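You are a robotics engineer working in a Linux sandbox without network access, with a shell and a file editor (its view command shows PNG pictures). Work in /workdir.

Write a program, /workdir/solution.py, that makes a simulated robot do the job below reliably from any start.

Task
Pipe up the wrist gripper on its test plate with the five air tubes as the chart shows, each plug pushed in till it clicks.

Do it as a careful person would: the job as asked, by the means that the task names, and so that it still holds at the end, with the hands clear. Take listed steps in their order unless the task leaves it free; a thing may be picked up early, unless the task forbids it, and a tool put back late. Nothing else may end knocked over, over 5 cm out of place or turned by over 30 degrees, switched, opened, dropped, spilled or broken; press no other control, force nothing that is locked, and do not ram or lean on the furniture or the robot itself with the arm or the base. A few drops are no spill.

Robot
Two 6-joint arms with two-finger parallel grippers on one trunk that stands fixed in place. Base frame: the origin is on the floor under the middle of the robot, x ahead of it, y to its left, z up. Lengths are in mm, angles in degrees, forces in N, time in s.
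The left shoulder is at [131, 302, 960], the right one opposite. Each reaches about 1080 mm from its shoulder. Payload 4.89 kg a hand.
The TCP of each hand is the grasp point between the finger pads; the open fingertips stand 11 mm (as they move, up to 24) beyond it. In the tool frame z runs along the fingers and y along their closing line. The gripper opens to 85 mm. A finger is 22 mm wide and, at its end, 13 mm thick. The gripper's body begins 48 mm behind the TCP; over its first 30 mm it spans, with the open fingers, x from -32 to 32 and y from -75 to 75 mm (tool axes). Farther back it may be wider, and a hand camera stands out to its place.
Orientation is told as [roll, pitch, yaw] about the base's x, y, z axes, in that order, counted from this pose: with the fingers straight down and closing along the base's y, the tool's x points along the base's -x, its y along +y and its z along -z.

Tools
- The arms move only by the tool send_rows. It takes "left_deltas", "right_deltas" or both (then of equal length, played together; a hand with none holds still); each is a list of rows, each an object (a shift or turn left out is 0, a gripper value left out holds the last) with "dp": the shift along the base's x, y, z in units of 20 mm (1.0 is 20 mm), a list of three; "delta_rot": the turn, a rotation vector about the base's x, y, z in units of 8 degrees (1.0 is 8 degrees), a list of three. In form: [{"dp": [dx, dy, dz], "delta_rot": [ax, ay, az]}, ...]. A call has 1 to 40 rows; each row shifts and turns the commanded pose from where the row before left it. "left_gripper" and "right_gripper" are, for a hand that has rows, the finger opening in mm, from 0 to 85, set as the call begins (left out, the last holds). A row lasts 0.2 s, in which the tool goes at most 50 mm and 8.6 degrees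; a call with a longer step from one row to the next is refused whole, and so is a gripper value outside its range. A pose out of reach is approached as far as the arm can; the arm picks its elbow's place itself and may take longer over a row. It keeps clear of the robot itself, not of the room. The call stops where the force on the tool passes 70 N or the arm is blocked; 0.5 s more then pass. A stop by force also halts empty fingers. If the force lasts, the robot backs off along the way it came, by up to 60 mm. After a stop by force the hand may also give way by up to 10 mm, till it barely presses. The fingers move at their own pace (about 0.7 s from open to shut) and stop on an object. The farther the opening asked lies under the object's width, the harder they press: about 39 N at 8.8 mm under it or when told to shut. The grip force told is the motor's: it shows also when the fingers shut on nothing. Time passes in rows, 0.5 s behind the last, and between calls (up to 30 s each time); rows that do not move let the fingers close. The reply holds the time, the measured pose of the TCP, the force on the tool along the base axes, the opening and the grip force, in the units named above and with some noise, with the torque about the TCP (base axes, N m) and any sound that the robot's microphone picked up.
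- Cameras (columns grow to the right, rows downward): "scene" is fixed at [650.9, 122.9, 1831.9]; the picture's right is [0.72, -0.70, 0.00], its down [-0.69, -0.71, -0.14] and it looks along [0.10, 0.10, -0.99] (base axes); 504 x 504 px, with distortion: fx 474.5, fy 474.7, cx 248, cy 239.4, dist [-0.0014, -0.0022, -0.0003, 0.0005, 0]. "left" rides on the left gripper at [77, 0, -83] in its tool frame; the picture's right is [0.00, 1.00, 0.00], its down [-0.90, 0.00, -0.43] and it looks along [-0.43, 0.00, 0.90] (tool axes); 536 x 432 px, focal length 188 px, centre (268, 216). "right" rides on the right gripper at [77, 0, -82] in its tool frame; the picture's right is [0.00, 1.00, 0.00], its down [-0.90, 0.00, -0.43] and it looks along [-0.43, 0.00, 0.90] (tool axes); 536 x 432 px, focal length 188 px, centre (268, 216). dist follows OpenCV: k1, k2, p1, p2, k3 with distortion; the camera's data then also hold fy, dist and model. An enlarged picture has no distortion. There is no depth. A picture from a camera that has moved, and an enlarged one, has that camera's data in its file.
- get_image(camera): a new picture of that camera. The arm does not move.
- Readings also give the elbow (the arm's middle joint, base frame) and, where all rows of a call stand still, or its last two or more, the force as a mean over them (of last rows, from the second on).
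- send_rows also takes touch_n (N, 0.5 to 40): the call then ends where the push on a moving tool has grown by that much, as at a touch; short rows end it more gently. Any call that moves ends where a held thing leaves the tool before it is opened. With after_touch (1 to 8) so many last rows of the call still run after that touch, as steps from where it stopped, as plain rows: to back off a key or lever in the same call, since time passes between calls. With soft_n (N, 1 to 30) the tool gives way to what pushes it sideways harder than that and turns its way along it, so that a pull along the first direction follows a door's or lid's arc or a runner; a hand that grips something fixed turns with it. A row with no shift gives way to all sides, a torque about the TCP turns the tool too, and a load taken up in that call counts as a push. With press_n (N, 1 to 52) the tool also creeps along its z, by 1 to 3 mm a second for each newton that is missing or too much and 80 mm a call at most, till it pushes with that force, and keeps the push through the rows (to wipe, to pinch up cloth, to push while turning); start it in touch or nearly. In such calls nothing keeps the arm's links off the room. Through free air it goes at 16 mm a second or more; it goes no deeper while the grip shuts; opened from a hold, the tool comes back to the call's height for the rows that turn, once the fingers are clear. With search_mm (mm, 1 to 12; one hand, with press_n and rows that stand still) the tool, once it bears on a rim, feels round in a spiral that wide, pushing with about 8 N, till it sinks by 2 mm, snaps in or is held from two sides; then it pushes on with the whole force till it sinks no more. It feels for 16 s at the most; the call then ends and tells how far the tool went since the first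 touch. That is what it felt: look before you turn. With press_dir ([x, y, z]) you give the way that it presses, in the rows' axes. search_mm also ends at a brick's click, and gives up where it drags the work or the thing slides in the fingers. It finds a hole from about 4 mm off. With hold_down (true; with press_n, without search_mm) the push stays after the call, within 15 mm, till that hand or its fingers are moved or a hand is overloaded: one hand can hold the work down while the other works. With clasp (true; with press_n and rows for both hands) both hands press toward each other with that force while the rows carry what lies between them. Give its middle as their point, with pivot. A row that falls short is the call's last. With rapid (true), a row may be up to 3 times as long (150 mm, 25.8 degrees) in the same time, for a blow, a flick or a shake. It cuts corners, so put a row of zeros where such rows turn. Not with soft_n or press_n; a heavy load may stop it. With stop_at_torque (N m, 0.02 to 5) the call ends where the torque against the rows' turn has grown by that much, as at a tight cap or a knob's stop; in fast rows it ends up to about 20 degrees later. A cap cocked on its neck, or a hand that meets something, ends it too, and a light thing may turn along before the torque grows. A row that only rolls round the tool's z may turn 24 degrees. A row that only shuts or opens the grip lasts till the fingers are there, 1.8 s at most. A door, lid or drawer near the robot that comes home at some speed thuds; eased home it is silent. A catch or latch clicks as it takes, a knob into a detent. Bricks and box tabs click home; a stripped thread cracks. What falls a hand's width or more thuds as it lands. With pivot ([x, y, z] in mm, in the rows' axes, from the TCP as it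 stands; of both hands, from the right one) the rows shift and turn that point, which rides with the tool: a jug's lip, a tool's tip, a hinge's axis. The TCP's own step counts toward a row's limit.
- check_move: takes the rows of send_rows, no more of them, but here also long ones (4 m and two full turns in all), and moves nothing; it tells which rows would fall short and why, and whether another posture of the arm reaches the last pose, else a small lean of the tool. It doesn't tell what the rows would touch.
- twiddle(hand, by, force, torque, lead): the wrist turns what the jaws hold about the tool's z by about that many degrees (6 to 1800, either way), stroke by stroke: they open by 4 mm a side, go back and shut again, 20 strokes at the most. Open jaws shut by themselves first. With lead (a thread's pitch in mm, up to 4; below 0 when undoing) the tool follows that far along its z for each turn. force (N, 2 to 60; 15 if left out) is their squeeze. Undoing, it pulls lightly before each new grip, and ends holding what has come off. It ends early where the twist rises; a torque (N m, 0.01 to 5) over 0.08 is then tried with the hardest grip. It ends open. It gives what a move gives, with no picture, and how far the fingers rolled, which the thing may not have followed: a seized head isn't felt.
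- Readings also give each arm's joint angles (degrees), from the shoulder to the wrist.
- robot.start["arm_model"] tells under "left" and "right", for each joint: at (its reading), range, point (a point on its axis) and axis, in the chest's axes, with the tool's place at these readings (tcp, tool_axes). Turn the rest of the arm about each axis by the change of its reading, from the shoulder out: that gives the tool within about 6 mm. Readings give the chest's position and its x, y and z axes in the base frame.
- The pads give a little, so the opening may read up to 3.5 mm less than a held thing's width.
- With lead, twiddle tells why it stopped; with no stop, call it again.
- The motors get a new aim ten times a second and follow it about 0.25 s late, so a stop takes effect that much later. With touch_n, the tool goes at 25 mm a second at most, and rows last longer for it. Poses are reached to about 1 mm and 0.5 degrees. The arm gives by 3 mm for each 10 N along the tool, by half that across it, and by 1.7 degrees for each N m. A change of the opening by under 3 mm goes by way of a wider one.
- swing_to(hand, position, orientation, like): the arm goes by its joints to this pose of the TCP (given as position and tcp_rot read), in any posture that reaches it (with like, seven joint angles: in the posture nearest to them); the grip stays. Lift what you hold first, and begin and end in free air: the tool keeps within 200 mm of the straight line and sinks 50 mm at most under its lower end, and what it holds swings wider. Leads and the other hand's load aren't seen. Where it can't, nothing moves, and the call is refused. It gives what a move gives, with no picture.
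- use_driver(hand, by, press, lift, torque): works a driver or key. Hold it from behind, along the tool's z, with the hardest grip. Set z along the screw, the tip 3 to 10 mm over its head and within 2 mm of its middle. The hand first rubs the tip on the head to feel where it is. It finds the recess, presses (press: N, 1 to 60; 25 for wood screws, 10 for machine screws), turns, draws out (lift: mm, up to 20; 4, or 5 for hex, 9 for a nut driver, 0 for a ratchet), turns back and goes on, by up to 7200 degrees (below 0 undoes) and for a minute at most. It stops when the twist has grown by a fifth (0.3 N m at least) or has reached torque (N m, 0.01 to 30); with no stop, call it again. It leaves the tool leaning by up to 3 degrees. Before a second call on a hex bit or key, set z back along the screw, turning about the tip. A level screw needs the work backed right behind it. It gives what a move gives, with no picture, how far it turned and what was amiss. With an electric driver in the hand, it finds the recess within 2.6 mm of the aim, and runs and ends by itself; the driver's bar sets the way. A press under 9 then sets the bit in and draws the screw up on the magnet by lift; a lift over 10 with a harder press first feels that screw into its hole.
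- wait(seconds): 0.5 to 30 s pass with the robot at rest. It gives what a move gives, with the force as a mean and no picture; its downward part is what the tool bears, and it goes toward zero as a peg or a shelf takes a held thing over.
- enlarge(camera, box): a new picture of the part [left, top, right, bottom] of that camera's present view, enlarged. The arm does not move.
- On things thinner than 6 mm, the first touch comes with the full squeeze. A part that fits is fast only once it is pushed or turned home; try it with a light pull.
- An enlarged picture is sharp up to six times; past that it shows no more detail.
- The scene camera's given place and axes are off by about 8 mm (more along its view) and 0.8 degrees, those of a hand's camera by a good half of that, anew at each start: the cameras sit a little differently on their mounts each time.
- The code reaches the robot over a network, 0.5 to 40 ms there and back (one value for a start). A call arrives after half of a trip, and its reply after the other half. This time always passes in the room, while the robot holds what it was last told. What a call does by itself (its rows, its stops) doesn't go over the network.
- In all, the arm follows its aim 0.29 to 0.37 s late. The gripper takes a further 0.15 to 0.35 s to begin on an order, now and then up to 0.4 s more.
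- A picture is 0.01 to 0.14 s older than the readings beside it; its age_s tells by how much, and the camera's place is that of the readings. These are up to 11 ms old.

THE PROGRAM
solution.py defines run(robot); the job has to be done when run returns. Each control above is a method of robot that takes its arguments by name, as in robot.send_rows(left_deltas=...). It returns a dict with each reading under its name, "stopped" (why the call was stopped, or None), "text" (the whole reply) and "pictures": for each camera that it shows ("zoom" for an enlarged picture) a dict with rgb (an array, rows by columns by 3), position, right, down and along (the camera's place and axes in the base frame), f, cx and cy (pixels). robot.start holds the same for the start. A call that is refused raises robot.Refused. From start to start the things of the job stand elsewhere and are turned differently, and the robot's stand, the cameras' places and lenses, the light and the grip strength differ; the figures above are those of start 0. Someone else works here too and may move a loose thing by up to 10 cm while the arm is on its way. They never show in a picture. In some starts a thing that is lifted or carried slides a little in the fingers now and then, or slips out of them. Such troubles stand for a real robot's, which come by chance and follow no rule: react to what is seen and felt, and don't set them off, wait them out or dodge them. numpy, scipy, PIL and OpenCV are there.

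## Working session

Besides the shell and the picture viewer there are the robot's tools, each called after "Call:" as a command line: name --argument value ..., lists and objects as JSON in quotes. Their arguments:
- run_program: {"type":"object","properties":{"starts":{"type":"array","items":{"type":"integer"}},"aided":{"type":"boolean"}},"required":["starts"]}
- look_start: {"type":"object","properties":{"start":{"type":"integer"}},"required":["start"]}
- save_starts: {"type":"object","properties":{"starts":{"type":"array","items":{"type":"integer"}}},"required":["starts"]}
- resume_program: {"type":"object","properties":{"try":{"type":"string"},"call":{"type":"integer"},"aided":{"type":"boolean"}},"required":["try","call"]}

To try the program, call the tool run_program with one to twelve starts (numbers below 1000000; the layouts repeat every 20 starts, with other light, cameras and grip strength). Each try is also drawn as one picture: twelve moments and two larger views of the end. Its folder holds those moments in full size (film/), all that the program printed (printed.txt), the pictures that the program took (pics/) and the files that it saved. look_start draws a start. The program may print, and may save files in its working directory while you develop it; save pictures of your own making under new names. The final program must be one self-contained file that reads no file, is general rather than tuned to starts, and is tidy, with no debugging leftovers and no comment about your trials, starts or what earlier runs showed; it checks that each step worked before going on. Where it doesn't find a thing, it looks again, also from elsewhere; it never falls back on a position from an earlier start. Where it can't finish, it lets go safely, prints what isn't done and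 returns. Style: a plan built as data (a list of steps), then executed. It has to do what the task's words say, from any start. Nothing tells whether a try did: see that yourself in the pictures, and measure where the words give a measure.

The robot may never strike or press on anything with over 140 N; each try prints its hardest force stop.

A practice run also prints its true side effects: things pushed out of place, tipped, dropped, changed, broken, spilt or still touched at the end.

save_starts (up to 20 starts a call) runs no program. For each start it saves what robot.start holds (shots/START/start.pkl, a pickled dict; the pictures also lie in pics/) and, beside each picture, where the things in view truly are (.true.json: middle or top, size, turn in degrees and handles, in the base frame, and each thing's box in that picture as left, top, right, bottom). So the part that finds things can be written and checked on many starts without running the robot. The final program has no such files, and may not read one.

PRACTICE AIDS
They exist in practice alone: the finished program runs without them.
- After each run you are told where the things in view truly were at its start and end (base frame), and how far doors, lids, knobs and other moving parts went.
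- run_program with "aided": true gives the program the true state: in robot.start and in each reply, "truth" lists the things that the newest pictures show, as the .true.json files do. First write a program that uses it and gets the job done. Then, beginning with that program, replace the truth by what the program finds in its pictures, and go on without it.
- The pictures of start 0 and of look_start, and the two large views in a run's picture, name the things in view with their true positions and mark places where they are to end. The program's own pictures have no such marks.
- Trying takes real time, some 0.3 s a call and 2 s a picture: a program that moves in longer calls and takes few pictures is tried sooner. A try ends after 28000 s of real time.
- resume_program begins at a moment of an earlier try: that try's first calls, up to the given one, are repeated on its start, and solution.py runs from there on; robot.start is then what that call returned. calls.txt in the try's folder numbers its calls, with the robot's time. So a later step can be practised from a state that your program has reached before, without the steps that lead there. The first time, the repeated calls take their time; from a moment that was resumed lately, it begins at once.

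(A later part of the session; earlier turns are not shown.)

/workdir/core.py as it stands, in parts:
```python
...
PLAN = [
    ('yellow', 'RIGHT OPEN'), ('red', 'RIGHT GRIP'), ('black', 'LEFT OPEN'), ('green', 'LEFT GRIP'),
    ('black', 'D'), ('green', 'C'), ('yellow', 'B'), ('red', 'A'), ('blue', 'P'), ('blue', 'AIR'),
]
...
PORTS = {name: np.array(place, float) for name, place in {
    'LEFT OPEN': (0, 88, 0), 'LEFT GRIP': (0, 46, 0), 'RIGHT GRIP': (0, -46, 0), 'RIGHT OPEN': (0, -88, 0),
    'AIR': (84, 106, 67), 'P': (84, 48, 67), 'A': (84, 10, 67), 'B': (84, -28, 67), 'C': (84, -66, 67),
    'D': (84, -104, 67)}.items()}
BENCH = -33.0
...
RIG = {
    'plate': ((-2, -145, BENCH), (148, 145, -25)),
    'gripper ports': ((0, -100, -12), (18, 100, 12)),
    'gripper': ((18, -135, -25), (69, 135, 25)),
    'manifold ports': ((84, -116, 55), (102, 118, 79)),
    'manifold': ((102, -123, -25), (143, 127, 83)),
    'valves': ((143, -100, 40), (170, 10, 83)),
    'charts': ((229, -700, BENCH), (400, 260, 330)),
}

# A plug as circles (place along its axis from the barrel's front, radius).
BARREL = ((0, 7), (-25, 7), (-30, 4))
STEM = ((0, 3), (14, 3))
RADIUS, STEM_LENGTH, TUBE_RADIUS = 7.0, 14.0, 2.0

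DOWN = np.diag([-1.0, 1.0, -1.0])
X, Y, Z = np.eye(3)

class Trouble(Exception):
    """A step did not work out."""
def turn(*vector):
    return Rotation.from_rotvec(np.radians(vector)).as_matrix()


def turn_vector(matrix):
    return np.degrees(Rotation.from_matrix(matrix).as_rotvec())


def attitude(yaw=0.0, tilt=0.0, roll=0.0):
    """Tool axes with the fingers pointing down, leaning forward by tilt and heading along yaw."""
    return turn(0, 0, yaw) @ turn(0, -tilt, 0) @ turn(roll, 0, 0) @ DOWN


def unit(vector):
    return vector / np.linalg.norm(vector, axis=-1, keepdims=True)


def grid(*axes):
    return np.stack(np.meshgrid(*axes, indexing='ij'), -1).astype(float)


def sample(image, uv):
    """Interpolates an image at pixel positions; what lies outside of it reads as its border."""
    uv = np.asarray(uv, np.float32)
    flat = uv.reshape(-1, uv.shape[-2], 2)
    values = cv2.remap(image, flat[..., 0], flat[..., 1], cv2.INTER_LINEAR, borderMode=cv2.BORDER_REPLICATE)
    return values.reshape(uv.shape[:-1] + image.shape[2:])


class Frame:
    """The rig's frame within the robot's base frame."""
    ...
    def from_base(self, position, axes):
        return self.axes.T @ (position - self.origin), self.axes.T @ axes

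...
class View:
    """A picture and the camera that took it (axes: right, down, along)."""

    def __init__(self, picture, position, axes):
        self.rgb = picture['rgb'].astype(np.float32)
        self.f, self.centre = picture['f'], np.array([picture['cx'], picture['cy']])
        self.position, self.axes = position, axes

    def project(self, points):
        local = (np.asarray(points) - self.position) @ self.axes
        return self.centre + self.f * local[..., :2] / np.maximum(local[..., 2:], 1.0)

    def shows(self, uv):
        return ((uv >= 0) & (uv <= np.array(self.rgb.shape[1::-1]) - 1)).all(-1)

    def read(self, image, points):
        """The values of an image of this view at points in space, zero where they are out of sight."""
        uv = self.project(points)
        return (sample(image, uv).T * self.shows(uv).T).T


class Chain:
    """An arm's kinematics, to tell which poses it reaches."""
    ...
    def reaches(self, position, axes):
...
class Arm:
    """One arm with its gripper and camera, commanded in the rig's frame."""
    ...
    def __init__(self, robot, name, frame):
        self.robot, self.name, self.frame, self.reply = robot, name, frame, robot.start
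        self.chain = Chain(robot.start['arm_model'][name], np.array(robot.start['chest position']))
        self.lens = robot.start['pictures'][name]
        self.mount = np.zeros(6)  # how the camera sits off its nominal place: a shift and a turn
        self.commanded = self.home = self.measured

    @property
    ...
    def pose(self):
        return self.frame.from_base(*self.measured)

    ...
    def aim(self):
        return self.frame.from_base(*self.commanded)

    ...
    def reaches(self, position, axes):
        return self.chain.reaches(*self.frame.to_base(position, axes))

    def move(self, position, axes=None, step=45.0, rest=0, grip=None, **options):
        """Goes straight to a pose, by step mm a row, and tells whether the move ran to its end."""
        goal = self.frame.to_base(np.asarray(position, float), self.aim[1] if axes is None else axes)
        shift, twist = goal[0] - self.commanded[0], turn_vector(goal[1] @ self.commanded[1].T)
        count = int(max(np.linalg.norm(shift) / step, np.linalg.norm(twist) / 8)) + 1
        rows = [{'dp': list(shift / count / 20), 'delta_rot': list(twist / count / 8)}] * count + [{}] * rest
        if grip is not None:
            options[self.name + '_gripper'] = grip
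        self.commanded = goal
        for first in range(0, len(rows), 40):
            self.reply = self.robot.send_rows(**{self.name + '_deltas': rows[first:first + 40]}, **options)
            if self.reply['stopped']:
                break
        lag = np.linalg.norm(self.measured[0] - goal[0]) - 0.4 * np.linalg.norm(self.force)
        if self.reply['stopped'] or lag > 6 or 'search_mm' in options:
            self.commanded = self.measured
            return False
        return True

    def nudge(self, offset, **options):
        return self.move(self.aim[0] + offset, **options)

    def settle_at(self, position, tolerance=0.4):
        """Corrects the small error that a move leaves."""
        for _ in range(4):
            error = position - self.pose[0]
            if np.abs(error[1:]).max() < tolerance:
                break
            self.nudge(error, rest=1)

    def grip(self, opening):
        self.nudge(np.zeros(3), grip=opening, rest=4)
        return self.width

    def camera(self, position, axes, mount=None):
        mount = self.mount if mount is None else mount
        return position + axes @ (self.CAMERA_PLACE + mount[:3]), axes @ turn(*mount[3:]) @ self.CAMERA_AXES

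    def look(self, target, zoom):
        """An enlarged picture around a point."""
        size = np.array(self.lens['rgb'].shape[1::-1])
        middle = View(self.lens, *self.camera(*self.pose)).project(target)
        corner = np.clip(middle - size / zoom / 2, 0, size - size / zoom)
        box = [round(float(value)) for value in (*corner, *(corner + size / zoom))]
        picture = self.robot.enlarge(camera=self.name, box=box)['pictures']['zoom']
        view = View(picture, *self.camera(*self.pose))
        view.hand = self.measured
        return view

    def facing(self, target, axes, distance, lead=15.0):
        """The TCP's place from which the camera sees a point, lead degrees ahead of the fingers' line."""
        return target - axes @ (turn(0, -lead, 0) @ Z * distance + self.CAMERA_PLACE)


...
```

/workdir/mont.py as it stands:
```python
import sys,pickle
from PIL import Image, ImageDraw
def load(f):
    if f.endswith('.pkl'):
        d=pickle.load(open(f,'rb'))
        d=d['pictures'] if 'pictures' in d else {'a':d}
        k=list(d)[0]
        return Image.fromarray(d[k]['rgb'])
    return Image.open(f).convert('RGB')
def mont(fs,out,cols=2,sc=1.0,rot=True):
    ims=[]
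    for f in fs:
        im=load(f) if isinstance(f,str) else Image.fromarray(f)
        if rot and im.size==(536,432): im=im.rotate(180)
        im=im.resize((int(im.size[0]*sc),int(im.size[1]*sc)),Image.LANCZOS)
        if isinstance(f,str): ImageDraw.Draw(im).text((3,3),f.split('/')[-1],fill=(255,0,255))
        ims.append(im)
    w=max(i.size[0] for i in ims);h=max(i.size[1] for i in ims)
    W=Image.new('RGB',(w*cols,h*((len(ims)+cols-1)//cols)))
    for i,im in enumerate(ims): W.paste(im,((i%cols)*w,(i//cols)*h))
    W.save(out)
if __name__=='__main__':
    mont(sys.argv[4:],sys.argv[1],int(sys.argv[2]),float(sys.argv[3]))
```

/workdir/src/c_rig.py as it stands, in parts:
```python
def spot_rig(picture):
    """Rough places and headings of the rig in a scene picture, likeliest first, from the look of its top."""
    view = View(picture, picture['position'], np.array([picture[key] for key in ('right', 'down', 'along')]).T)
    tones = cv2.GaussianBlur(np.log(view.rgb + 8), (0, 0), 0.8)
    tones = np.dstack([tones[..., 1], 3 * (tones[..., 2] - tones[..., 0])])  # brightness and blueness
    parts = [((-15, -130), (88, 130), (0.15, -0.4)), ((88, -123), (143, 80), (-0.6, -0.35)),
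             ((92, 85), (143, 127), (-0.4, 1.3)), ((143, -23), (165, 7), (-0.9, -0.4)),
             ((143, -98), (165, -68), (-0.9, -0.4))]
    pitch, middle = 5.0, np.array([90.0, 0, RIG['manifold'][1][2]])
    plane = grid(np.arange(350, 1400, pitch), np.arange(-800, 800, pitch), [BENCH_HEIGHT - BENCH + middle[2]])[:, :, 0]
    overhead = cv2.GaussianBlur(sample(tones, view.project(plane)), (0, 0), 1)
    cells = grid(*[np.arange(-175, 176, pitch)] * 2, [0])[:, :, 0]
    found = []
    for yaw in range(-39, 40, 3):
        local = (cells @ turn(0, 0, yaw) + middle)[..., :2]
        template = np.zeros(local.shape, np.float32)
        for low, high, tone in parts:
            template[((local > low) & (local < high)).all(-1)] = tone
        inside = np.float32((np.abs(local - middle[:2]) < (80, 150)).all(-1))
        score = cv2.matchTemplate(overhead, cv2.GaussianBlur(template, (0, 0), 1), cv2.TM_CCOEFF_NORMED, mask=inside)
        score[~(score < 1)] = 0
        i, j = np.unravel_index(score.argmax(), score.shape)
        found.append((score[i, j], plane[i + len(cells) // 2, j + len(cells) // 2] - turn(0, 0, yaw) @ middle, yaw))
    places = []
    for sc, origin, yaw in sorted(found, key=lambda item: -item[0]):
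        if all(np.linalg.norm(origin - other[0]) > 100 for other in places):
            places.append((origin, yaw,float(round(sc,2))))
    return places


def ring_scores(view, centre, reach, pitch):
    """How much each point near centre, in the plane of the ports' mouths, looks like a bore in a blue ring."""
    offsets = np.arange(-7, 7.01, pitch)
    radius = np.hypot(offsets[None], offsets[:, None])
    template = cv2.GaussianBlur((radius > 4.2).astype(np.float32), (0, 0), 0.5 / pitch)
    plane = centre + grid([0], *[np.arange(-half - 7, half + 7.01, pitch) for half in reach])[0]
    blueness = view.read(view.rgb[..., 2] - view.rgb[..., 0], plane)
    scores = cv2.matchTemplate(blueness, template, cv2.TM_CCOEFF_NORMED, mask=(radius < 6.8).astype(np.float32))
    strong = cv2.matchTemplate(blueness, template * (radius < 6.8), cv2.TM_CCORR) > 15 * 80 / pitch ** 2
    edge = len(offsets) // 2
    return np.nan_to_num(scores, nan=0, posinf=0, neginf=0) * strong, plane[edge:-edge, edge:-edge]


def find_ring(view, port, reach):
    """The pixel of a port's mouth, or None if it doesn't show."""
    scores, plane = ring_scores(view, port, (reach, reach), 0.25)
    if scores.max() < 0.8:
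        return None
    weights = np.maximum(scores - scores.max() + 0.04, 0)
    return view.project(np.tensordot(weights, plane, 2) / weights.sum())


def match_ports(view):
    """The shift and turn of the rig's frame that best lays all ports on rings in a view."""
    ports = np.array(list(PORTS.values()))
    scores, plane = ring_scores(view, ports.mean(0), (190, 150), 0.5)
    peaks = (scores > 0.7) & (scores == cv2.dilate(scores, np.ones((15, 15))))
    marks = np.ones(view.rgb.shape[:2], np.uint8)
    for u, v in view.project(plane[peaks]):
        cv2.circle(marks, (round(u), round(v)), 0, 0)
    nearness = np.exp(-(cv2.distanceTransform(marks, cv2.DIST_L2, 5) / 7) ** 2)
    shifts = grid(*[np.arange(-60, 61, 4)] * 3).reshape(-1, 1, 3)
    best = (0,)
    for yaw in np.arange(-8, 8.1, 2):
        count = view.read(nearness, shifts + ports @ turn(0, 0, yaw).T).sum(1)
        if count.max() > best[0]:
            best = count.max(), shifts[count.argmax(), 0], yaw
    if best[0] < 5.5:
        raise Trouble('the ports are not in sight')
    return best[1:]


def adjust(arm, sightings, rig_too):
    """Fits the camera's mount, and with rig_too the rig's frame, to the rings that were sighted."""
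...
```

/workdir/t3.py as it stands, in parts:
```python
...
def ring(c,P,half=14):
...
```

```bash
cd /workdir; python3 - <<'E'
s=open('src/c_rig.py').read()
s=s.replace("for sc, origin, yaw in","for _, origin, yaw in").replace("places.append((origin, yaw,float(round(sc,2))))","places.append((origin, yaw))")
s=s.replace("shifts = grid(*[np.arange(-60, 61, 4)] * 3).reshape(-1, 1, 3)","shifts = grid(*[np.arange(-half, half + 1, 4) for half in (56, 100, 56)]).reshape(-1, 1, 3)")
s=s.replace("(190, 150), 0.5)","(220, 170), 0.5)")
open('src/c_rig.py','w').write(s)
s=open('src/a_head.py').read()
s=s.replace('''    flat = uv.reshape(-1, uv.shape[-2], 2)
    values = cv2.remap(image, flat[..., 0], flat[..., 1], cv2.INTER_LINEAR, borderMode=cv2.BORDER_REPLICATE)
    return values.reshape(uv.shape[:-1] + image.shape[2:])
''','''    count = uv.size // 2
    rows = np.resize(uv, (count // 1024 + 1, 1024, 2))
    values = cv2.remap(image, rows, None, cv2.INTER_LINEAR, borderMode=cv2.BORDER_REPLICATE)
    return values.reshape((-1,) + image.shape[2:])[:count].reshape(uv.shape[:-1] + image.shape[2:])


def ramp(value, low, high):
    return np.clip((value - low) / (high - low), 0, 1)


def within(points, boxes, margin=0.0):
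    """Which points lie in any of the boxes."""
    inside = np.zeros(points.shape[:-1], bool)
    for low, high in boxes:
        inside |= ((points > np.subtract(low, margin)) & (points < np.add(high, margin))).all(-1)
    return inside
''')
s=s.replace('''    'gripper ports': ((0, -100, -12), (18, 100, 12)),
    'gripper': ((18, -135, -25), (69, 135, 25)),
''','''    'left ports': ((0, 34, -25), (18, 100, 12)),
    'right ports': ((0, -100, -25), (18, -34, 12)),
    'gripper': ((18, -113, -25), (69, 113, 17)),
    'jaws': ((22, -135, -25), (65, 135, 12)),
    'flange': ((23, -20, -25), (64, 20, 25)),
''').replace('''    'manifold ports': ((84, -116, 55),''','''    'manifold ports': ((84, -116, -25),''').replace('''(143, -100, 40), (170, 10, 83)),
    'charts': ((229, -700, BENCH), (400, 260, 330)),
}
''','''(143, -100, -25), (170, 10, 83)),
}
# The hands keep to the clear part of the bench around the rig; the charts and other fixtures stand beyond it.
BEYOND = [((229, -700, BENCH), (400, 260, 330)), ((170, -700, BENCH), (400, -375, 330)),
          ((-220, -700, BENCH), (400, -415, 130)), ((-220, 490, BENCH), (400, 700, 130))]
''')
s=s.replace('''RADIUS, STEM_LENGTH, TUBE_RADIUS = 7.0, 14.0, 2.0
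''','''RADIUS, STEM_LENGTH, TUBE_RADIUS = 7.0, 14.0, 2.0
# The tubes' hues, as log(red / green) and log(blue / green) against the bench's own colour.
HUES = {'blue': (-0.63, 0.13), 'red': (0.98, -0.1), 'yellow': (0.15, -0.8), 'green': (-0.63, -0.49), 'black': (0, 0)}
''')
s=s.replace('''    def __init__(self, picture, position, axes):
        self.rgb = picture['rgb'].astype(np.float32)
''','''    def __init__(self, picture, position, axes, bench_colour=None):
        self.rgb, self.bench_colour = picture['rgb'].astype(np.float32), bench_colour
''')
s=s.rstrip('\n')+'''

    def likeness(self, colour):
        """How much each pixel looks like a tube of this colour, from 0 to 1."""
        red, green, blue = np.log((cv2.GaussianBlur(self.rgb, (0, 0), 0.6) + 8) / (self.bench_colour + 8)).T
        hue = red - green + 1j * (blue - green)
        if colour == 'black':
            return np.float32(ramp(np.max([red, green, blue], 0), -0.55, -0.95) * ramp(np.abs(hue), 0.45, 0.3)).T
        hue = hue / complex(*HUES[colour])
        return np.float32(ramp(hue.real, 0.25, 0.6) * ramp(np.abs(np.angle(hue, deg=True)), 26, 16)).T

    def hidden(self, points, boxes, margin):
        """Which points lie in or behind any of the boxes."""
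        rays = points - self.position + 1e-9
        behind = np.zeros(points.shape[:-1], bool)
        for low, high in boxes:
            near, far = ((np.add(side, pad) - self.position) / rays for side, pad in ((low, -margin), (high, margin)))
            behind |= np.minimum(near, far).max(-1) < np.minimum(np.maximum(near, far).min(-1), 1)
        return behind


'''
open('src/a_head.py','w').write(s)
s=open('src/b_arm.py').read()
s=s.replace("        self.commanded = self.home = self.measured\n","        self.commanded = self.measured\n        self.bench_colour = None\n")
s=s.replace("view = View(picture, *self.camera(*self.pose))","view = View(picture, *self.camera(*self.pose), self.bench_colour)")
s=s.replace('''    def facing(self, target, axes, distance, lead=15.0):
        """The TCP's place from which the camera sees a point, lead degrees ahead of the fingers' line."""
        return target - axes @ (turn(0, -lead, 0) @ Z * distance + self.CAMERA_PLACE)
''','''    def travel(self, position, axes, **options):
        """Goes to a pose by way of a height that is clear of the rig and its tubes."""
        here = self.aim[0]
        if np.linalg.norm((position - here)[:2]) > 1 and min(here[2], position[2]) < CLEAR_HEIGHT:
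            if here[2] < CLEAR_HEIGHT:
                self.move([*here[:2], CLEAR_HEIGHT])
            if position[2] < CLEAR_HEIGHT:
                self.move([*position[:2], CLEAR_HEIGHT], axes)
        return self.move(position, axes, **options)

    def park(self):
        side = 1 if self.name == 'left' else -1
        self.travel(*self.frame.from_base(self.chest + (480, 440 * side, 100), DOWN))
''')
s=s.replace("        self.chain = Chain(robot.start['arm_model'][name], np.array(robot.start['chest position']))\n","        self.chest = np.array(robot.start['chest position'], float)\n        self.chain = Chain(robot.start['arm_model'][name], self.chest)\n")
open('src/b_arm.py','w').write(s)
s=open('src/a_head.py').read()
s=s.replace("# A plug as circles","CLEAR_HEIGHT = 135.0\n\n# A plug as circles")
s=s.replace("130))]\n\nCLEAR","130))]\nCLEAR")
open('src/a_head.py','w').write(s)
E
cat >> src/c_rig.py <<'E'
def survey(arm, poses, rig_too):
    """Looks at the ports from several sides to calibrate a hand's camera, and with rig_too to locate the rig."""
    ports, sightings = np.array(list(PORTS.values())), []
    for yaw, tilt, spin, distance in poses:
        axes = attitude(yaw, tilt)
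        sight = axes @ turn(0, -15, 0) @ Z
        axes = turn(*sight * spin) @ axes
        target = ports[ports[:, 2] == 0].mean(0) if distance < 200 else ports.mean(0)
        position = target - distance * sight - axes @ arm.CAMERA_PLACE
        if not arm.reaches(position, axes):
            continue
        arm.move(position, axes, rest=2, grip=85)
        view = arm.look(target, 2)
        if rig_too and not sightings:
            arm.frame.shift(*match_ports(view))
            view.position, view.axes = arm.camera(*arm.pose)
            arm.frame.shift(*match_ports(view))
            view.position, view.axes = arm.camera(*arm.pose)
        rings = [(port, find_ring(view, port, 16 if len(sightings) < 3 else 6)) for port in ports]
        rings = [ring for ring in rings if ring[1] is not None]
        if len(rings) >= 2:
            sightings.append((view, *map(np.array, zip(*rings))))
            error = adjust(arm, sightings, rig_too)
    if len(sightings) < 3 or error > 0.5:
        raise Trouble(f'the {arm.name} camera did not get the ports into sight')
    bench = grid(np.arange(-120, -10, 3), np.arange(-250, 250, 3), [BENCH]).reshape(-1, 3)
    pixels = [(view.rgb, view.project(bench), view) for view, _, _ in sightings]
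    arm.bench_colour = np.median(np.concatenate([sample(rgb, uv)[view.shows(uv)] for rgb, uv, view in pixels]), 0)


E
cat > src/d_plug.py <<'E'
@dataclass
class Plug:
    """A plug's pose: the middle of its barrel's front face, and the heading and rise of its stem."""
    front: np.ndarray
    yaw: float
    pitch: float = 0.0

    @property
    def axes(self):
        return turn(0, 0, self.yaw) @ turn(0, -self.pitch, 0)

    def at(self, along):
        return self.front + along * self.axes[:, 0]

    def moved(self, change):
        return Plug(self.front + change[:3], self.yaw + change[3], self.pitch + change[4])


def plug_filter(yaw, pitch):
    """Weights that respond to a barrel with a tube behind it and nothing of its colour beside or ahead of it."""
    along, across, _ = (grid(*[np.arange(-42, 42.1, pitch)] * 2, [0])[:, :, 0] @ turn(0, 0, yaw)).T
    along, across = along.T, np.abs(across.T)
    zones = [(1.0, (np.abs(along) < 11) & (across < 5.5)),
             (-0.5, (np.abs(along) < 16) & (across > 11) & (across < 15)),
             (-0.4, (along > 19) & (along < 30) & (across < 5)),
             (-0.2, (along < -22) & (along > -32) & (across > 5) & (across < 9)),
             (0.25, (along < -20) & (along > -38) & (across < 2.5))]
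    return np.float32(sum(weight * zone / zone.sum() for weight, zone in zones))


def spot_plugs(views, colour, middle, half, heights, screens):
    """Rough poses of the plugs that all views show around middle, likeliest first. Screens are boxes to ignore."""
    pitch, yaws = 1.5, np.arange(-180, 180, 15)
    filters = [plug_filter(yaw, pitch) for yaw in yaws]
    likeness = [view.likeness(colour) for view in views]
    found = []
    for height in heights:
        plane = grid(*[np.arange(c - h, c + h, pitch) for c, h in zip(middle, half)], [height])[:, :, 0]
        overhead = np.min([view.read(image, plane) * ~view.hidden(plane, screens, 1.5)
                           for view, image in zip(views, likeness)], 0).astype(np.float32)
        scores = np.array([cv2.filter2D(overhead, -1, kernel, borderType=cv2.BORDER_CONSTANT) for kernel in filters])
        best = scores.max(0)
        for i, j in np.argwhere((best > 0.6) & (best == cv2.dilate(best, np.ones((9, 9))))):
            yaw = float(yaws[scores[:, i, j].argmax()])
            found.append((best[i, j], Plug(plane[i, j] + 13.5 * turn(0, 0, yaw) @ X, yaw)))
    plugs = []
    for _, plug in sorted(found, key=lambda item: -item[0]):
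        if all(np.linalg.norm((plug.at(-13) - other.at(-13))[:2]) > 13 for other in plugs):
            plugs.append(plug)
    return plugs


def outline(view, plug, circles, count=70):
    """Points (in the plug's axes) along the outline of a part of a plug, and the picture's outward normals there."""
    angles = np.linspace(0, 2 * np.pi, 48, endpoint=False)
    points = np.concatenate([np.c_[0 * angles + along, radius * np.cos(angles), radius * np.sin(angles)]
                             for along, radius in circles])
    uv = view.project(plug.front + points @ plug.axes.T)
    hull = cv2.convexHull(np.float32(uv), returnPoints=False).ravel()
    hull = np.r_[hull, hull[0]]
    sides = np.diff(uv[hull], axis=0)
    lengths = np.r_[0, np.cumsum(np.linalg.norm(sides, axis=1))]
    stations = (np.arange(count) + 0.5) / count * lengths[-1]
    normals = unit(sides[np.searchsorted(lengths, stations) - 1] @ [[0, -1], [1, 0]])
    return np.array([np.interp(stations, lengths, points[hull, k]) for k in range(3)]).T, normals


def find_edges(view, likeness, plug, reach):
    """Where the barrel's colour ends, within reach mm of its expected outline."""
    points, normals = outline(view, plug, BARREL)
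    scale = view.f / ((plug.front - view.position) @ view.axes[:, 2])
    offsets = np.arange(-reach - 1, reach + 1.01, 0.125)
    uv = view.project(plug.front + points @ plug.axes.T)
    lines = uv[:, None] + scale * offsets[:, None] * normals[:, None]
    like, tones = sample(likeness, lines), sample(np.sqrt(cv2.GaussianBlur(view.rgb, (0, 0), 0.7)), lines)
    drop = np.maximum(like[:, :-16] - like[:, 16:], 0)
    strength = drop * np.linalg.norm(tones[:, 10:-6] - tones[:, 6:-10], axis=-1)
    strength *= np.exp(-0.5 * (offsets[8:-8] / reach) ** 2)
    peak = strength.argmax(1)
    good = drop[np.arange(len(peak)), peak] > 0.35
    return points[good], normals[good] / scale, (uv + scale * offsets[8 + peak, None] * normals)[good]


def fit_plug(plug, views, colour):
    """Refines a plug's pose on its outline in two views; also gives the share of the outline that matches."""
    likeness = [view.likeness(colour) for view in views]
    for reach in (6, 4, 3, 2, 1.5, 1):
        edges = [find_edges(view, image, plug, reach) for view, image in zip(views, likeness)]

        def misses(change):
            trial = plug.moved(change)
            return [((view.project(trial.front + points @ trial.axes.T) - pixels) * normals).sum(1)
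                    for view, (points, normals, pixels) in zip(views, edges)]

        fit = least_squares(lambda change: np.concatenate(misses(change) + [change / 40]), np.zeros(5),
                            loss='cauchy', f_scale=0.2 * reach)
        match = min((np.abs(miss) < 0.6).sum() / 70 for miss in misses(fit.x))
        plug = plug.moved(fit.x)
    return plug, match


def clutter(views, points):
    """How surely a tube or plug of any colour lies at each point."""
    return np.min([view.read(np.max([view.likeness(colour) for colour in HUES], 0), points) for view in views], 0)


E
cat > src/e_job.py <<'E'
# Camera poses for the surveys: heading, tilt, spin about the line of sight, distance.
SURVEYS = {
    'left': [(0, 35, 0, 330), (0, 40, 60, 260), (30, 40, 0, 240), (0, 58, 0, 260), (-30, 40, 0, 240),
             (0, 40, -60, 260), (0, 45, 0, 230), (0, 20, 0, 160), (0, 15, 0, 260)],
    'right': [(10, 45, 0, 300), (35, 40, 0, 250), (20, 45, 50, 290), (20, 58, 0, 250), (20, 45, -50, 290)],
}
# Places from which the left camera overlooks the bench.
LOOKOUTS = np.array([(-135, 260, 320), (-135, -190, 320), (-150, 30, 300), (-110, 380, 360), (-170, -280, 380)], float)

FINGERTIP, FINGER_HALF_WIDTH, FINGER_THICKNESS = 23.6, 11.0, 13.0
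HOLD = -15.5  # where the pads' middle takes the barrel
OPENING = 26.0
LOOK_HEIGHT = 85.0


def box_points(low, high):
    return grid(*[np.linspace(a, b, int((b - a) / 9) + 2) for a, b in zip(low, high)]).reshape(-1, 3)


HAND = np.concatenate([box_points(*box) for box in (
    ((-11, -26, -13), (11, 26, FINGERTIP)), ((-13, -46, -36), (13, 46, -13)), ((-14, -76, -95), (14, 76, -36)),
    ((-38, -40, -160), (38, 40, -50)), ((-57, -25, -120), (-35, 25, -85)), ((62, -22, -117), (97, 22, -84)))])


@dataclass
class Grasp:
    arm: Arm
    position: np.ndarray
    axes: np.ndarray
    direct: bool  # whether the plug can go from this grasp into a port
    cost: float


class Job:
    def __init__(self, robot):
        self.robot, self.frame = robot, Frame()
        self.left, self.right = (Arm(robot, name, self.frame) for name in ('left', 'right'))
        self.seated = {}  # port: colour
        self.last_seen = {}  # colour: place

    # Getting one's bearings

    def locate_rig(self):
        picture = self.robot.start['pictures']['scene']
        for attempt in range(3):
            places = spot_rig(picture)
            self.frame.origin, yaw = places[min(attempt // 2, len(places) - 1)]
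            self.frame.axes = turn(0, 0, yaw)
            self.right.park()
            try:
                self.left.mount = np.zeros(6)
                survey(self.left, SURVEYS['left'], rig_too=True)
                return
            except Trouble as trouble:
                print(f'Looking for the rig again: {trouble}.')
                self.left.park()
                picture = self.robot.get_image(camera='scene')['pictures']['scene']
        raise Trouble('the rig was not found')

    def calibrate_right(self):
        self.left.park()
        survey(self.right, SURVEYS['right'], rig_too=False)
        self.right.park()

    def seated_boxes(self, colour=None):
        return [(PORTS[port] - (32, 7, 7), PORTS[port] + (0, 7, 7))
                for port, other in self.seated.items() if colour in (None, other)]

    def is_clear(self, position, axes):
        points = position + HAND @ axes.T
        return not within(points, [*RIG.values(), *BEYOND, *self.seated_boxes()], 3.0).any()

    # Finding plugs

    def overlook(self, lookout):
        axes = attitude(tilt=8)
        self.left.travel(lookout - axes @ Arm.CAMERA_PLACE, axes, rest=1, grip=85)
        return self.left.look(np.array([lookout[0] + 120, lookout[1], BENCH]), 1.5)

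    def loose_plugs(self, view, colour):
        screens = [*RIG.values(), *BEYOND, *self.seated_boxes(colour)]
        return spot_plugs([view], colour, (0, view.position[1]), (240, 330), [BENCH + RADIUS], screens)

    def inspect(self, arm, plug, axes, colour):
        """Measures a plug from two places close above it."""
        above = plug.at(HOLD) + (0, 0, LOOK_HEIGHT + 18)
        aside = [above + 100 * side * axes[:, 1] + (0, 0, 25) for side in (1, -1)]
        aside.sort(key=lambda place: abs(abs(place[1]) - 280))
        aside = [place for place in aside if self.is_clear(place, axes) and arm.reaches(place, axes)]
        views = []
        for place in (aside[0] if aside else above + axes @ (70, 0, -30), above):
            (arm.move if views else arm.travel)(place, axes, rest=1, grip=OPENING)
            views.append(arm.look(plug.at(HOLD), 2.5))
        return self.measure(views, plug, colour), views

    def measure(self, views, plug, colour):
        heights = BENCH + RADIUS + np.arange(0, 25, 6)
        for guess in spot_plugs(views, colour, plug.at(HOLD)[:2], (45, 45), heights, self.seated_boxes(colour)):
            fitted, match = fit_plug(guess, views, colour)
            if match > 0.55 and np.linalg.norm(fitted.front - plug.front) < 30:
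                return fitted
        return None

    # Taking hold

    def grasps(self, plug, arms):
        """Ways to take a plug by its barrel, cheapest first."""
        found = []
        for arm in arms:
            for lean in (0, 8, 15, 25, 35):
                tilt = plug.pitch + lean
                axes = attitude(plug.yaw, tilt)
                room = plug.at(HOLD)[2] - BENCH - 1.0 - FINGER_HALF_WIDTH * abs(np.sin(np.radians(tilt)))
                depth = max(17.5, FINGERTIP - room / np.cos(np.radians(tilt)))
                position = plug.at(HOLD) - depth * axes[:, 2]
                if self.is_clear(position, axes) and arm.reaches(position + (0, 0, LOOK_HEIGHT), axes):
                    direct = arm is self.left and lean <= 15
                    found.append(Grasp(arm, position, axes, direct, lean + 50 * (not direct)))
                    break
        return sorted(found, key=lambda grasp: grasp.cost)

    def take(self, grasp):
        arm = grasp.arm
        arm.move(grasp.position + (0, 0, 50), grasp.axes, grip=OPENING)
        arm.move(grasp.position + (0, 0, 18), step=20, rest=1)
        arm.settle_at(grasp.position + (0, 0, 18), 0.7)
        arm.nudge((0, 0, -18), step=5, touch_n=8)
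        short = arm.pose[0][2] - grasp.position[2]
        if short > 2.5:
            raise Trouble('the fingers met something on the way down')
        if abs(short) > 0.5:
            arm.nudge((0, 0, -short))
        if not 12 < arm.grip(0) < 15.2:
            raise Trouble(f'the fingers shut to {arm.width} mm, not on the barrel alone')

    def carry(self, arm, position, axes=None, step=25):
        arm.move(position, axes, step=step)
        if arm.width < 11:
            raise Trouble('the plug slipped out of the fingers')

    def let_go(self, arm):
        arm.grip(OPENING)
        arm.move([*arm.aim[0][:2], max(arm.aim[0][2], CLEAR_HEIGHT)], step=30)

    def relocate(self, grasp, plug, view):
        """Lays a plug down on a free spot where the left hand can take it upright."""
        arm = grasp.arm
        spots = grid(np.arange(-110, 61, 15), np.arange(-300, 400, 15), [BENCH + RADIUS]).reshape(-1, 3)
        around = grid(np.arange(-35, 25, 3), np.arange(-30, 31, 3), [0]).reshape(-1, 3) @ turn(0, 0, plug.yaw).T
        cost = 1500 * clutter([view], spots[:, None] + around).mean(1) + np.linalg.norm(spots - plug.front, axis=1)
        for spot in spots[np.argsort(cost)]:
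            shift = np.r_[(spot - plug.front)[:2], 0]
            upright = spot + (0, 0, LOOK_HEIGHT + 20), attitude(plug.yaw)
            if (np.linalg.norm(shift) > 30 and self.is_clear(spot + (20, 0, 0), upright[1])
                    and self.left.reaches(upright[0] + (25, -25, 0), upright[1])
                    and arm.reaches(grasp.position + shift + (0, 0, CLEAR_HEIGHT), grasp.axes)):
                break
        else:
            raise Trouble('there is no free spot to lay the plug on')
        self.carry(arm, grasp.position + (0, 0, 35), step=15)
        self.carry(arm, grasp.position + shift + (0, 0, 35))
        arm.move(grasp.position + shift + (0, 0, 2), step=8, touch_n=6)
        self.let_go(arm)
        return spot

    def fetch(self, colour):
        """Ends with a plug of this colour in the left hand, and gives its pose as it was taken."""
        for _ in range(4):
            near = self.last_seen.get(colour, self.left.aim[0])
            for lookout in sorted(LOOKOUTS[:2], key=lambda place: abs(place[1] - near[1])) + list(LOOKOUTS[2:]):
                view = self.overlook(lookout)
                options = [(grasp, plug) for plug in self.loose_plugs(view, colour)
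                           for grasp in self.grasps(plug, (self.left, self.right))[:1]]
                if options:
                    break
            else:
                raise Trouble(f'no {colour} plug was found within reach')
            grasp, plug = min(options, key=lambda option: option[0].cost + 0.02 * abs(option[1].front[1]))
            self.last_seen[colour] = plug.front
            if grasp.arm is self.right:
                self.left.park()
            plug, views = self.inspect(grasp.arm, plug, grasp.axes, colour)
            grasps = self.grasps(plug, [grasp.arm]) if plug else []
            if grasps:
                self.take(grasps[0])
                if grasps[0].direct:
                    return plug
                self.last_seen[colour] = self.relocate(grasps[0], plug, view)
            if grasp.arm is self.right:
                self.right.park()
        raise Trouble(f'no {colour} plug could be taken')

    # Plugging in

    def hand_pose(self, held, tip):
        """The hand's pose that lays a held plug level along the ports, its stem's tip at a point."""
        axes = attitude(tilt=-held.pitch)
        return tip - turn(0, held.pitch, 0) @ held.at(STEM_LENGTH), axes

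    def bring(self, held, port):
        """Carries a plug round the rig to the front of a port."""
        arm, mouth = self.left, PORTS[port]
        position, axes = self.hand_pose(held, mouth - 8 * X)
        here, height = arm.pose[0], position[2] + 25
        self.carry(arm, here + (0, 0, 45), step=15)
        held = self.check_hold(held, 'lift')
        self.carry(arm, (min(here[0], -65), here[1], max(height, here[2] + 45)), axes)
        self.carry(arm, (-65, position[1], height))
        self.carry(arm, position + (0, 0, 25))
        self.carry(arm, position, step=12)

    def check_hold(self, held, tag):
        view = self.left.look(self.left.pose[0] + self.left.pose[1] @ DOWN @ held.at(-4), 6)
        return measure_held(view, self.left, held, tag)

    def insert(self, held, port):
        arm, mouth = self.left, PORTS[port]
        held = self.check_hold(held, 'port')
        position, axes = self.hand_pose(held, mouth)
        arm.move(position - 3 * X, axes, step=5, rest=1)
        arm.settle_at(position - 3 * X)
        arm.nudge(8 * X, step=2, rest=1)
        if (arm.pose[0] - position)[0] < 2:
            print('blocked', arm.pose[0] - position, arm.force)
            arm.nudge(-6 * X, step=2)
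            arm.nudge(0 * X, rest=4, press_n=4, press_dir=list(self.frame.axes[:, 0]), search_mm=5)
            arm.move(arm.aim[0] + (arm.aim[1] - axes) @ DOWN @ held.at(STEM_LENGTH), axes)
        arm.nudge((position[0] + STEM_LENGTH + 8 - arm.aim[0][0]) * X, step=2, rest=2)
        clicked = 'heard' in arm.reply['text']
        print('   pushed', arm.pose[0] - position, arm.force, clicked)
        arm.nudge(-7 * X, step=3)
        self.let_go(arm)
        if not clicked:
            raise Trouble('the plug did not click')

    def connect(self, colour, port):
        plug = self.fetch(colour)
        position, axes = self.left.pose
        upright = axes @ DOWN  # the hand's axes: forward, left, up
        local = upright.T @ plug.axes[:, 0]
        held = Plug(upright.T @ (plug.front - position) * (1, 0, 1), 0.0, np.degrees(np.arctan2(local[2], local[0])))
        self.bring(held, port)
        self.insert(held, port)
        self.seated[port] = colour


def run(robot):
    job = Job(robot)
    job.locate_rig()
    job.calibrate_right()
    for colour, port in PLAN:
        for _ in range(2):
            try:
                job.connect(colour, port)
                break
            except Trouble as trouble:
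                print(f'{colour} to {port}: {trouble}')
                job.let_go(job.left)
                job.let_go(job.right)
                job.right.park()
    job.left.park()
E
cat > dev1.py <<'E'


# ---------------- development wrapper (aided data collection)
import pickle, time
np.set_printoptions(precision=1, suppress=True, linewidth=200)
STATE = {'n': 0}
def true_plugs(frame, colour):
    out = []
    for t in STATE['truth']:
        if t['name'] == colour + ' tube plug':
            y, tl = t['yaw'] + 90, 90 - t['tilt']
            p = Plug(np.array(t['centre'], float), y, tl); p.front = p.at(8)
            out.append(Plug(frame.axes.T @ (p.front - frame.origin), y - turn_vector(frame.axes)[2], tl))
    return out
def save(kind, **data):
    STATE['n'] += 1
    def pack(v):
        if isinstance(v, View): return dict(rgb=v.rgb.astype(np.uint8), f=v.f, cx=v.centre[0], cy=v.centre[1], position=v.position, axes=v.axes, bench=v.bench_colour)
        if isinstance(v, Plug): return dict(front=v.front, yaw=v.yaw, pitch=v.pitch)
        if isinstance(v, list): return [pack(x) for x in v]
        return v
    job = STATE['job']
    data['truth'] = {c: pack(true_plugs(job.frame, c)) for c in HUES}
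    data['seated'] = dict(job.seated)
    pickle.dump({k: pack(v) for k, v in data.items()}, open(f"{STATE['n']:03d}_{kind}.pkl", 'wb'))
def fmt(p): return 'None' if p is None else f'({p.front[0]:.1f},{p.front[1]:.1f},{p.front[2]:.1f}) y{p.yaw:.0f} p{p.pitch:.1f}'
class Spy:
    def __init__(s, robot): s.r = robot; s.start = robot.start; s.Refused = robot.Refused; STATE['truth'] = robot.start.get('truth', [])
    def __getattr__(s, name):
        def call(**kw):
            rep = getattr(s.r, name)(**kw)
            if 'truth' in rep and rep.get('pictures'): STATE['truth'] = rep['truth']
            if 't' in rep: STATE['t'] = rep['t']
            if rep.get('stopped'): print('      STOP', STATE.get('t'), rep['stopped'][:150])
            for line in rep['text'].split('\n'):
                if 'heard' in line and 'snap' not in line: print('      ', line)
            return rep
        return call
def hook(cls, name):
    def deco(f):
        old = getattr(cls, name); setattr(cls, name, lambda *a, **k: f(old, *a, **k))
    return deco
@hook(Job, '__init__')
def _(old, s, robot): STATE['job'] = s; old(s, robot)
@hook(Job, 'calibrate_right')
def _(old, s):
    old(s); print('rig', s.frame.origin, turn_vector(s.frame.axes), 'mounts', s.left.mount, s.right.mount, s.left.bench_colour, s.right.bench_colour, 't', STATE['t'])
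@hook(Job, 'connect')
def _(old, s, colour, port): STATE['colour'] = colour; print(colour, port, 't', STATE['t'], 'n', STATE['n']); old(s, colour, port)
@hook(Job, 'loose_plugs')
def _(old, s, view, colour):
    est = old(s, view, colour); save('over', view=view, colour=colour)
    tr = [p for p in true_plugs(s.frame, colour) if all(np.linalg.norm(p.front - PORTS[k]) > 6 for k in s.seated) and abs(p.front[1] - view.position[1]) < 300]
    print('   over', [fmt(p) for p in est], 'true', [fmt(p) for p in tr])
    return tr
@hook(Job, 'measure')
def _(old, s, views, plug, colour):
    est = old(s, views, plug, colour); save('close', views=views, colour=colour, plug=plug)
    tr = min(true_plugs(s.frame, colour), key=lambda p: np.linalg.norm(p.front - plug.front))
    print('   close', fmt(est), 'true', fmt(tr))
    return est or tr
@hook(Job, 'take')
def _(old, s, g):
    rng = np.random.default_rng(STATE['n'])
    if g.direct: g.position = g.position + g.axes @ [rng.uniform(-2, 4), 0, -rng.uniform(0, 2)]
    print('   take', g.arm.name, g.cost); old(s, g)
def measure_held(view, arm, held, tag):
    job = STATE['job']; position, axes = arm.pose; up = axes @ DOWN
    p = min(true_plugs(job.frame, STATE['colour']), key=lambda p: np.linalg.norm(p.at(-15) - position - 18 * axes[:, 2]))
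    a = up.T @ p.axes[:, 0]
    tr = Plug(up.T @ (p.front - position), np.degrees(np.arctan2(a[1], a[0])), np.degrees(np.arcsin(a[2])))
    save('held', view=view, colour=STATE['colour'], held=held, true=tr, pose=arm.pose, tag=tag)
    print('   held', tag, fmt(held), 'true', fmt(tr), 'w', arm.width)
    tr.front[1] = 0; tr.yaw = 0
    return tr if np.linalg.norm(tr.front - held.front) > 1.5 or abs(tr.pitch - held.pitch) > 3 else held
real_run = run
def run(robot): real_run(Spy(robot))
E
cat > mk.sh <<'E'
cd /workdir; cat src/[a-e]_*.py > core.py; cat core.py $1 > solution.py; python3 -c "import solution"
E
sh mk.sh dev1.py
cat > u3.py <<'E'
from core import *
import pickle,time
np.set_printoptions(precision=2,suppress=True)
class Fake: pass
for s in (0,8,19):
  for off in ((0,0,0,0),(-20,70,10,-3),(30,-40,-30,4)):
    r=Fake();r.start=pickle.load(open(f'shots/{s}/start.pkl','rb'));fr=Frame();fr.origin=np.array([816,180,773.])+off[:3];fr.axes=turn(0,0,off[3]);a=Arm(r,'left',fr)
    d=pickle.load(open(f'runs/006_start{s}/left1.pkl','rb'));t=time.time()
    for k in range(2):
        v=View(d['pictures']['zoom'],*a.camera(*fr.from_base(*d['pose'])));fr.shift(*match_ports(v));print(fr.origin,turn_vector(fr.axes)[2].round(1),end=' | ')
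    v=View(d['pictures']['zoom'],*a.camera(*fr.from_base(*d['pose'])))
    print(sum(find_ring(v,p,16) is not None for p in PORTS.values()),round(time.time()-t,1))
E
python3 u3.py
```

```text
[812. 180. 777.] 0.0 | [812. 180. 777.] 0.0 | 10 2.1
[808.42 181.26 779.  ] -1.0 | [808.42 181.26 779.  ] -1.0 | 10 1.9
[811.01 181.66 779.  ] -2.0 | [811.01 181.66 779.  ] -2.0 | 10 1.9
[812. 180. 773.] 0.0 | [812. 180. 773.] 0.0 | 10 1.8Traceback (most recent call last):
  File "/workdir/u3.py", line 10, in <module>
    v=View(d['pictures']['zoom'],*a.camera(*fr.from_base(*d['pose'])));fr.shift(*match_ports(v));print(fr.origin,turn_vector(fr.axes)[2].round(1),end=' | ')
                                                                                 ~~~~~~~~~~~^^^
  File "/workdir/core.py", line 360, in match_ports
    raise Trouble('the ports are not in sight')
core.Trouble: the ports are not in sight
```

```bash
cd /workdir; python3 - <<'E'
s=open('src/c_rig.py').read()
a=s.index("    scores = cv2.matchTemplate(blueness, template, cv2.TM_CCOEFF_NORMED");b=s.index("def find_ring")
s=s[:a]+'''    disc = np.float32(radius < 6.8)
    template = (template - template[disc > 0].mean()) * disc
    mean, square = (cv2.matchTemplate(image, disc, cv2.TM_CCORR) / disc.sum() for image in (blueness, blueness ** 2))
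    spread = np.sqrt((np.maximum(square - mean ** 2, 0) + 4) * disc.sum())
    edge = len(offsets) // 2
    scores = cv2.matchTemplate(blueness, template, cv2.TM_CCORR) / spread / np.linalg.norm(template)
    return np.float32(scores), plane[edge:-edge, edge:-edge]


'''+s[b:]
open('src/c_rig.py','w').write(s)
E
sh mk.sh dev1.py; cat >> u3.py <<'E'
  print([float(ring_scores(v,p,(10,10),0.25)[0].max().round(2)) for p in PORTS.values()])
E
python3 u3.py
```

```text
[812. 180. 777.] 0.0 | [812. 180. 777.] 0.0 | 10 1.7
[808.42 181.26 779.  ] -1.0 | [808.42 181.26 779.  ] -1.0 | 10 1.6
[811.01 181.66 779.  ] -2.0 | [811.01 181.66 779.  ] -2.0 | 10 1.5
[0.9800000190734863, 0.9900000095367432, 0.9800000190734863, 0.9700000286102295, 0.9900000095367432, 0.9900000095367432, 0.9900000095367432, 0.9900000095367432, 0.9900000095367432, 0.9900000095367432]
[812. 180. 773.] 0.0 | [812. 180. 773.] 0.0 | 10 2.0Traceback (most recent call last):
  File "/workdir/u3.py", line 10, in <module>
    v=View(d['pictures']['zoom'],*a.camera(*fr.from_base(*d['pose'])));fr.shift(*match_ports(v));print(fr.origin,turn_vector(fr.axes)[2].round(1),end=' | ')
                                                                                 ~~~~~~~~~~~^^^
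  File "/workdir/core.py", line 363, in match_ports
    raise Trouble('the ports are not in sight')
core.Trouble: the ports are not in sight
```

```bash
cd /workdir; cat > u4.py <<'E'
from core import *
import pickle
from mont import mont
np.set_printoptions(precision=2,suppress=True)
class Fake: pass
s=8;off=(-20,70,10,-3)
r=Fake();r.start=pickle.load(open(f'shots/{s}/start.pkl','rb'));fr=Frame();fr.origin=np.array([816,180,773.])+off[:3];fr.axes=turn(0,0,off[3]);a=Arm(r,'left',fr)
d=pickle.load(open(f'runs/006_start{s}/left1.pkl','rb'))
v=View(d['pictures']['zoom'],*a.camera(*fr.from_base(*d['pose'])))
ports = np.array(list(PORTS.values()))
scores, plane = ring_scores(v, ports.mean(0), (220, 170), 0.5)
peaks = (scores > 0.7) & (scores == cv2.dilate(scores, np.ones((15, 15))))
im=v.rgb.astype(np.uint8).copy()
for (u,w),sc in zip(v.project(plane[peaks]),scores[peaks]): cv2.putText(im,'%.2f'%sc,(int(u),int(w)),0,0.35,(255,0,255))
mont([im],'v/a.png',1,1.3,rot=False)
E
python3 u4.py
```

```text
(no output)
```

View /workdir/v/a.png

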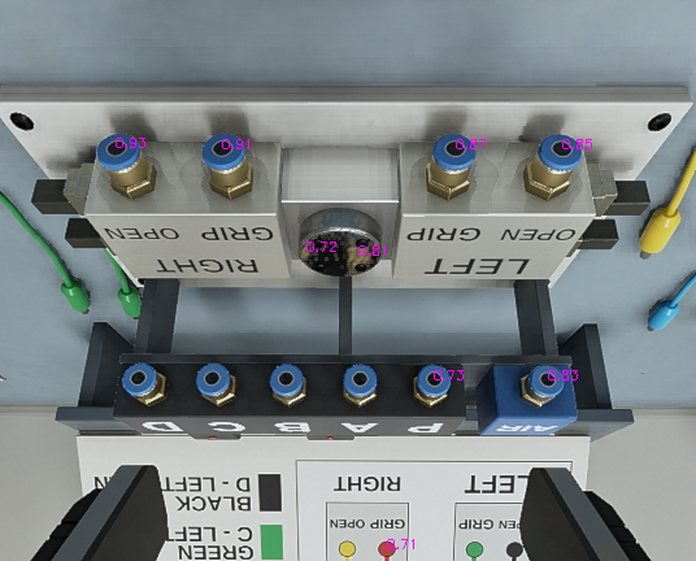

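```bash
cd /workdir; python3 - <<'E'
s=open('src/c_rig.py').read()
a=s.index("    scores, plane = ring_scores(view, ports.mean(0)");b=s.index("    nearness =")
s=s[:a]+'''    marks = np.ones(view.rgb.shape[:2], np.uint8)
    for depth in (-30, 10, 60, 110):
        scores, plane = ring_scores(view, np.array([depth, 0, 0.8 * depth]), (220, 110), 0.5)
        for u, v in view.project(plane[(scores > 0.82) & (scores == cv2.dilate(scores, np.ones((15, 15))))]):
            cv2.circle(marks, (round(u), round(v)), 0, 0)
'''+s[b:]
open('src/c_rig.py','w').write(s)
E
sh mk.sh dev1.py; python3 u3.py | grep -v "^\[0"
```

```text
[812. 180. 777.] 0.0 | [812. 180. 777.] 0.0 | 10 1.9
[808.42 181.26 779.  ] -1.0 | [808.42 181.26 779.  ] -1.0 | 10 2.0
[811.01 181.66 779.  ] -2.0 | [811.01 181.66 779.  ] -2.0 | 10 2.3
[812. 180. 773.] 0.0 | [812. 180. 773.] 0.0 | 10 2.0
[812.41 181.05 771.  ] -1.0 | [812.41 181.05 771.  ] -1.0 | 10 2.5
[811.29 177.67 771.  ] 0.0 | [811.29 177.67 771.  ] 0.0 | 10 2.2
[812. 180. 769.] 0.0 | [812. 180. 769.] 0.0 | 10 2.4
[812.2  177.05 767.  ] 1.0 | [812.2  177.05 767.  ] 1.0 | 10 2.3
[811.29 177.67 767.  ] 0.0 | [811.29 177.67 767.  ] 0.0 | 10 2.5
```

```bash
cd /workdir; python3 - <<'E'
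s=open('src/c_rig.py').read()
d='''            arm.frame.shift(*match_ports(view))
            view.position, view.axes = arm.camera(*arm.pose)
'''
s=s.replace(d+d,d)
open('src/c_rig.py','w').write(s)
E
sh mk.sh dev1.py
```

```text
(no output)
```

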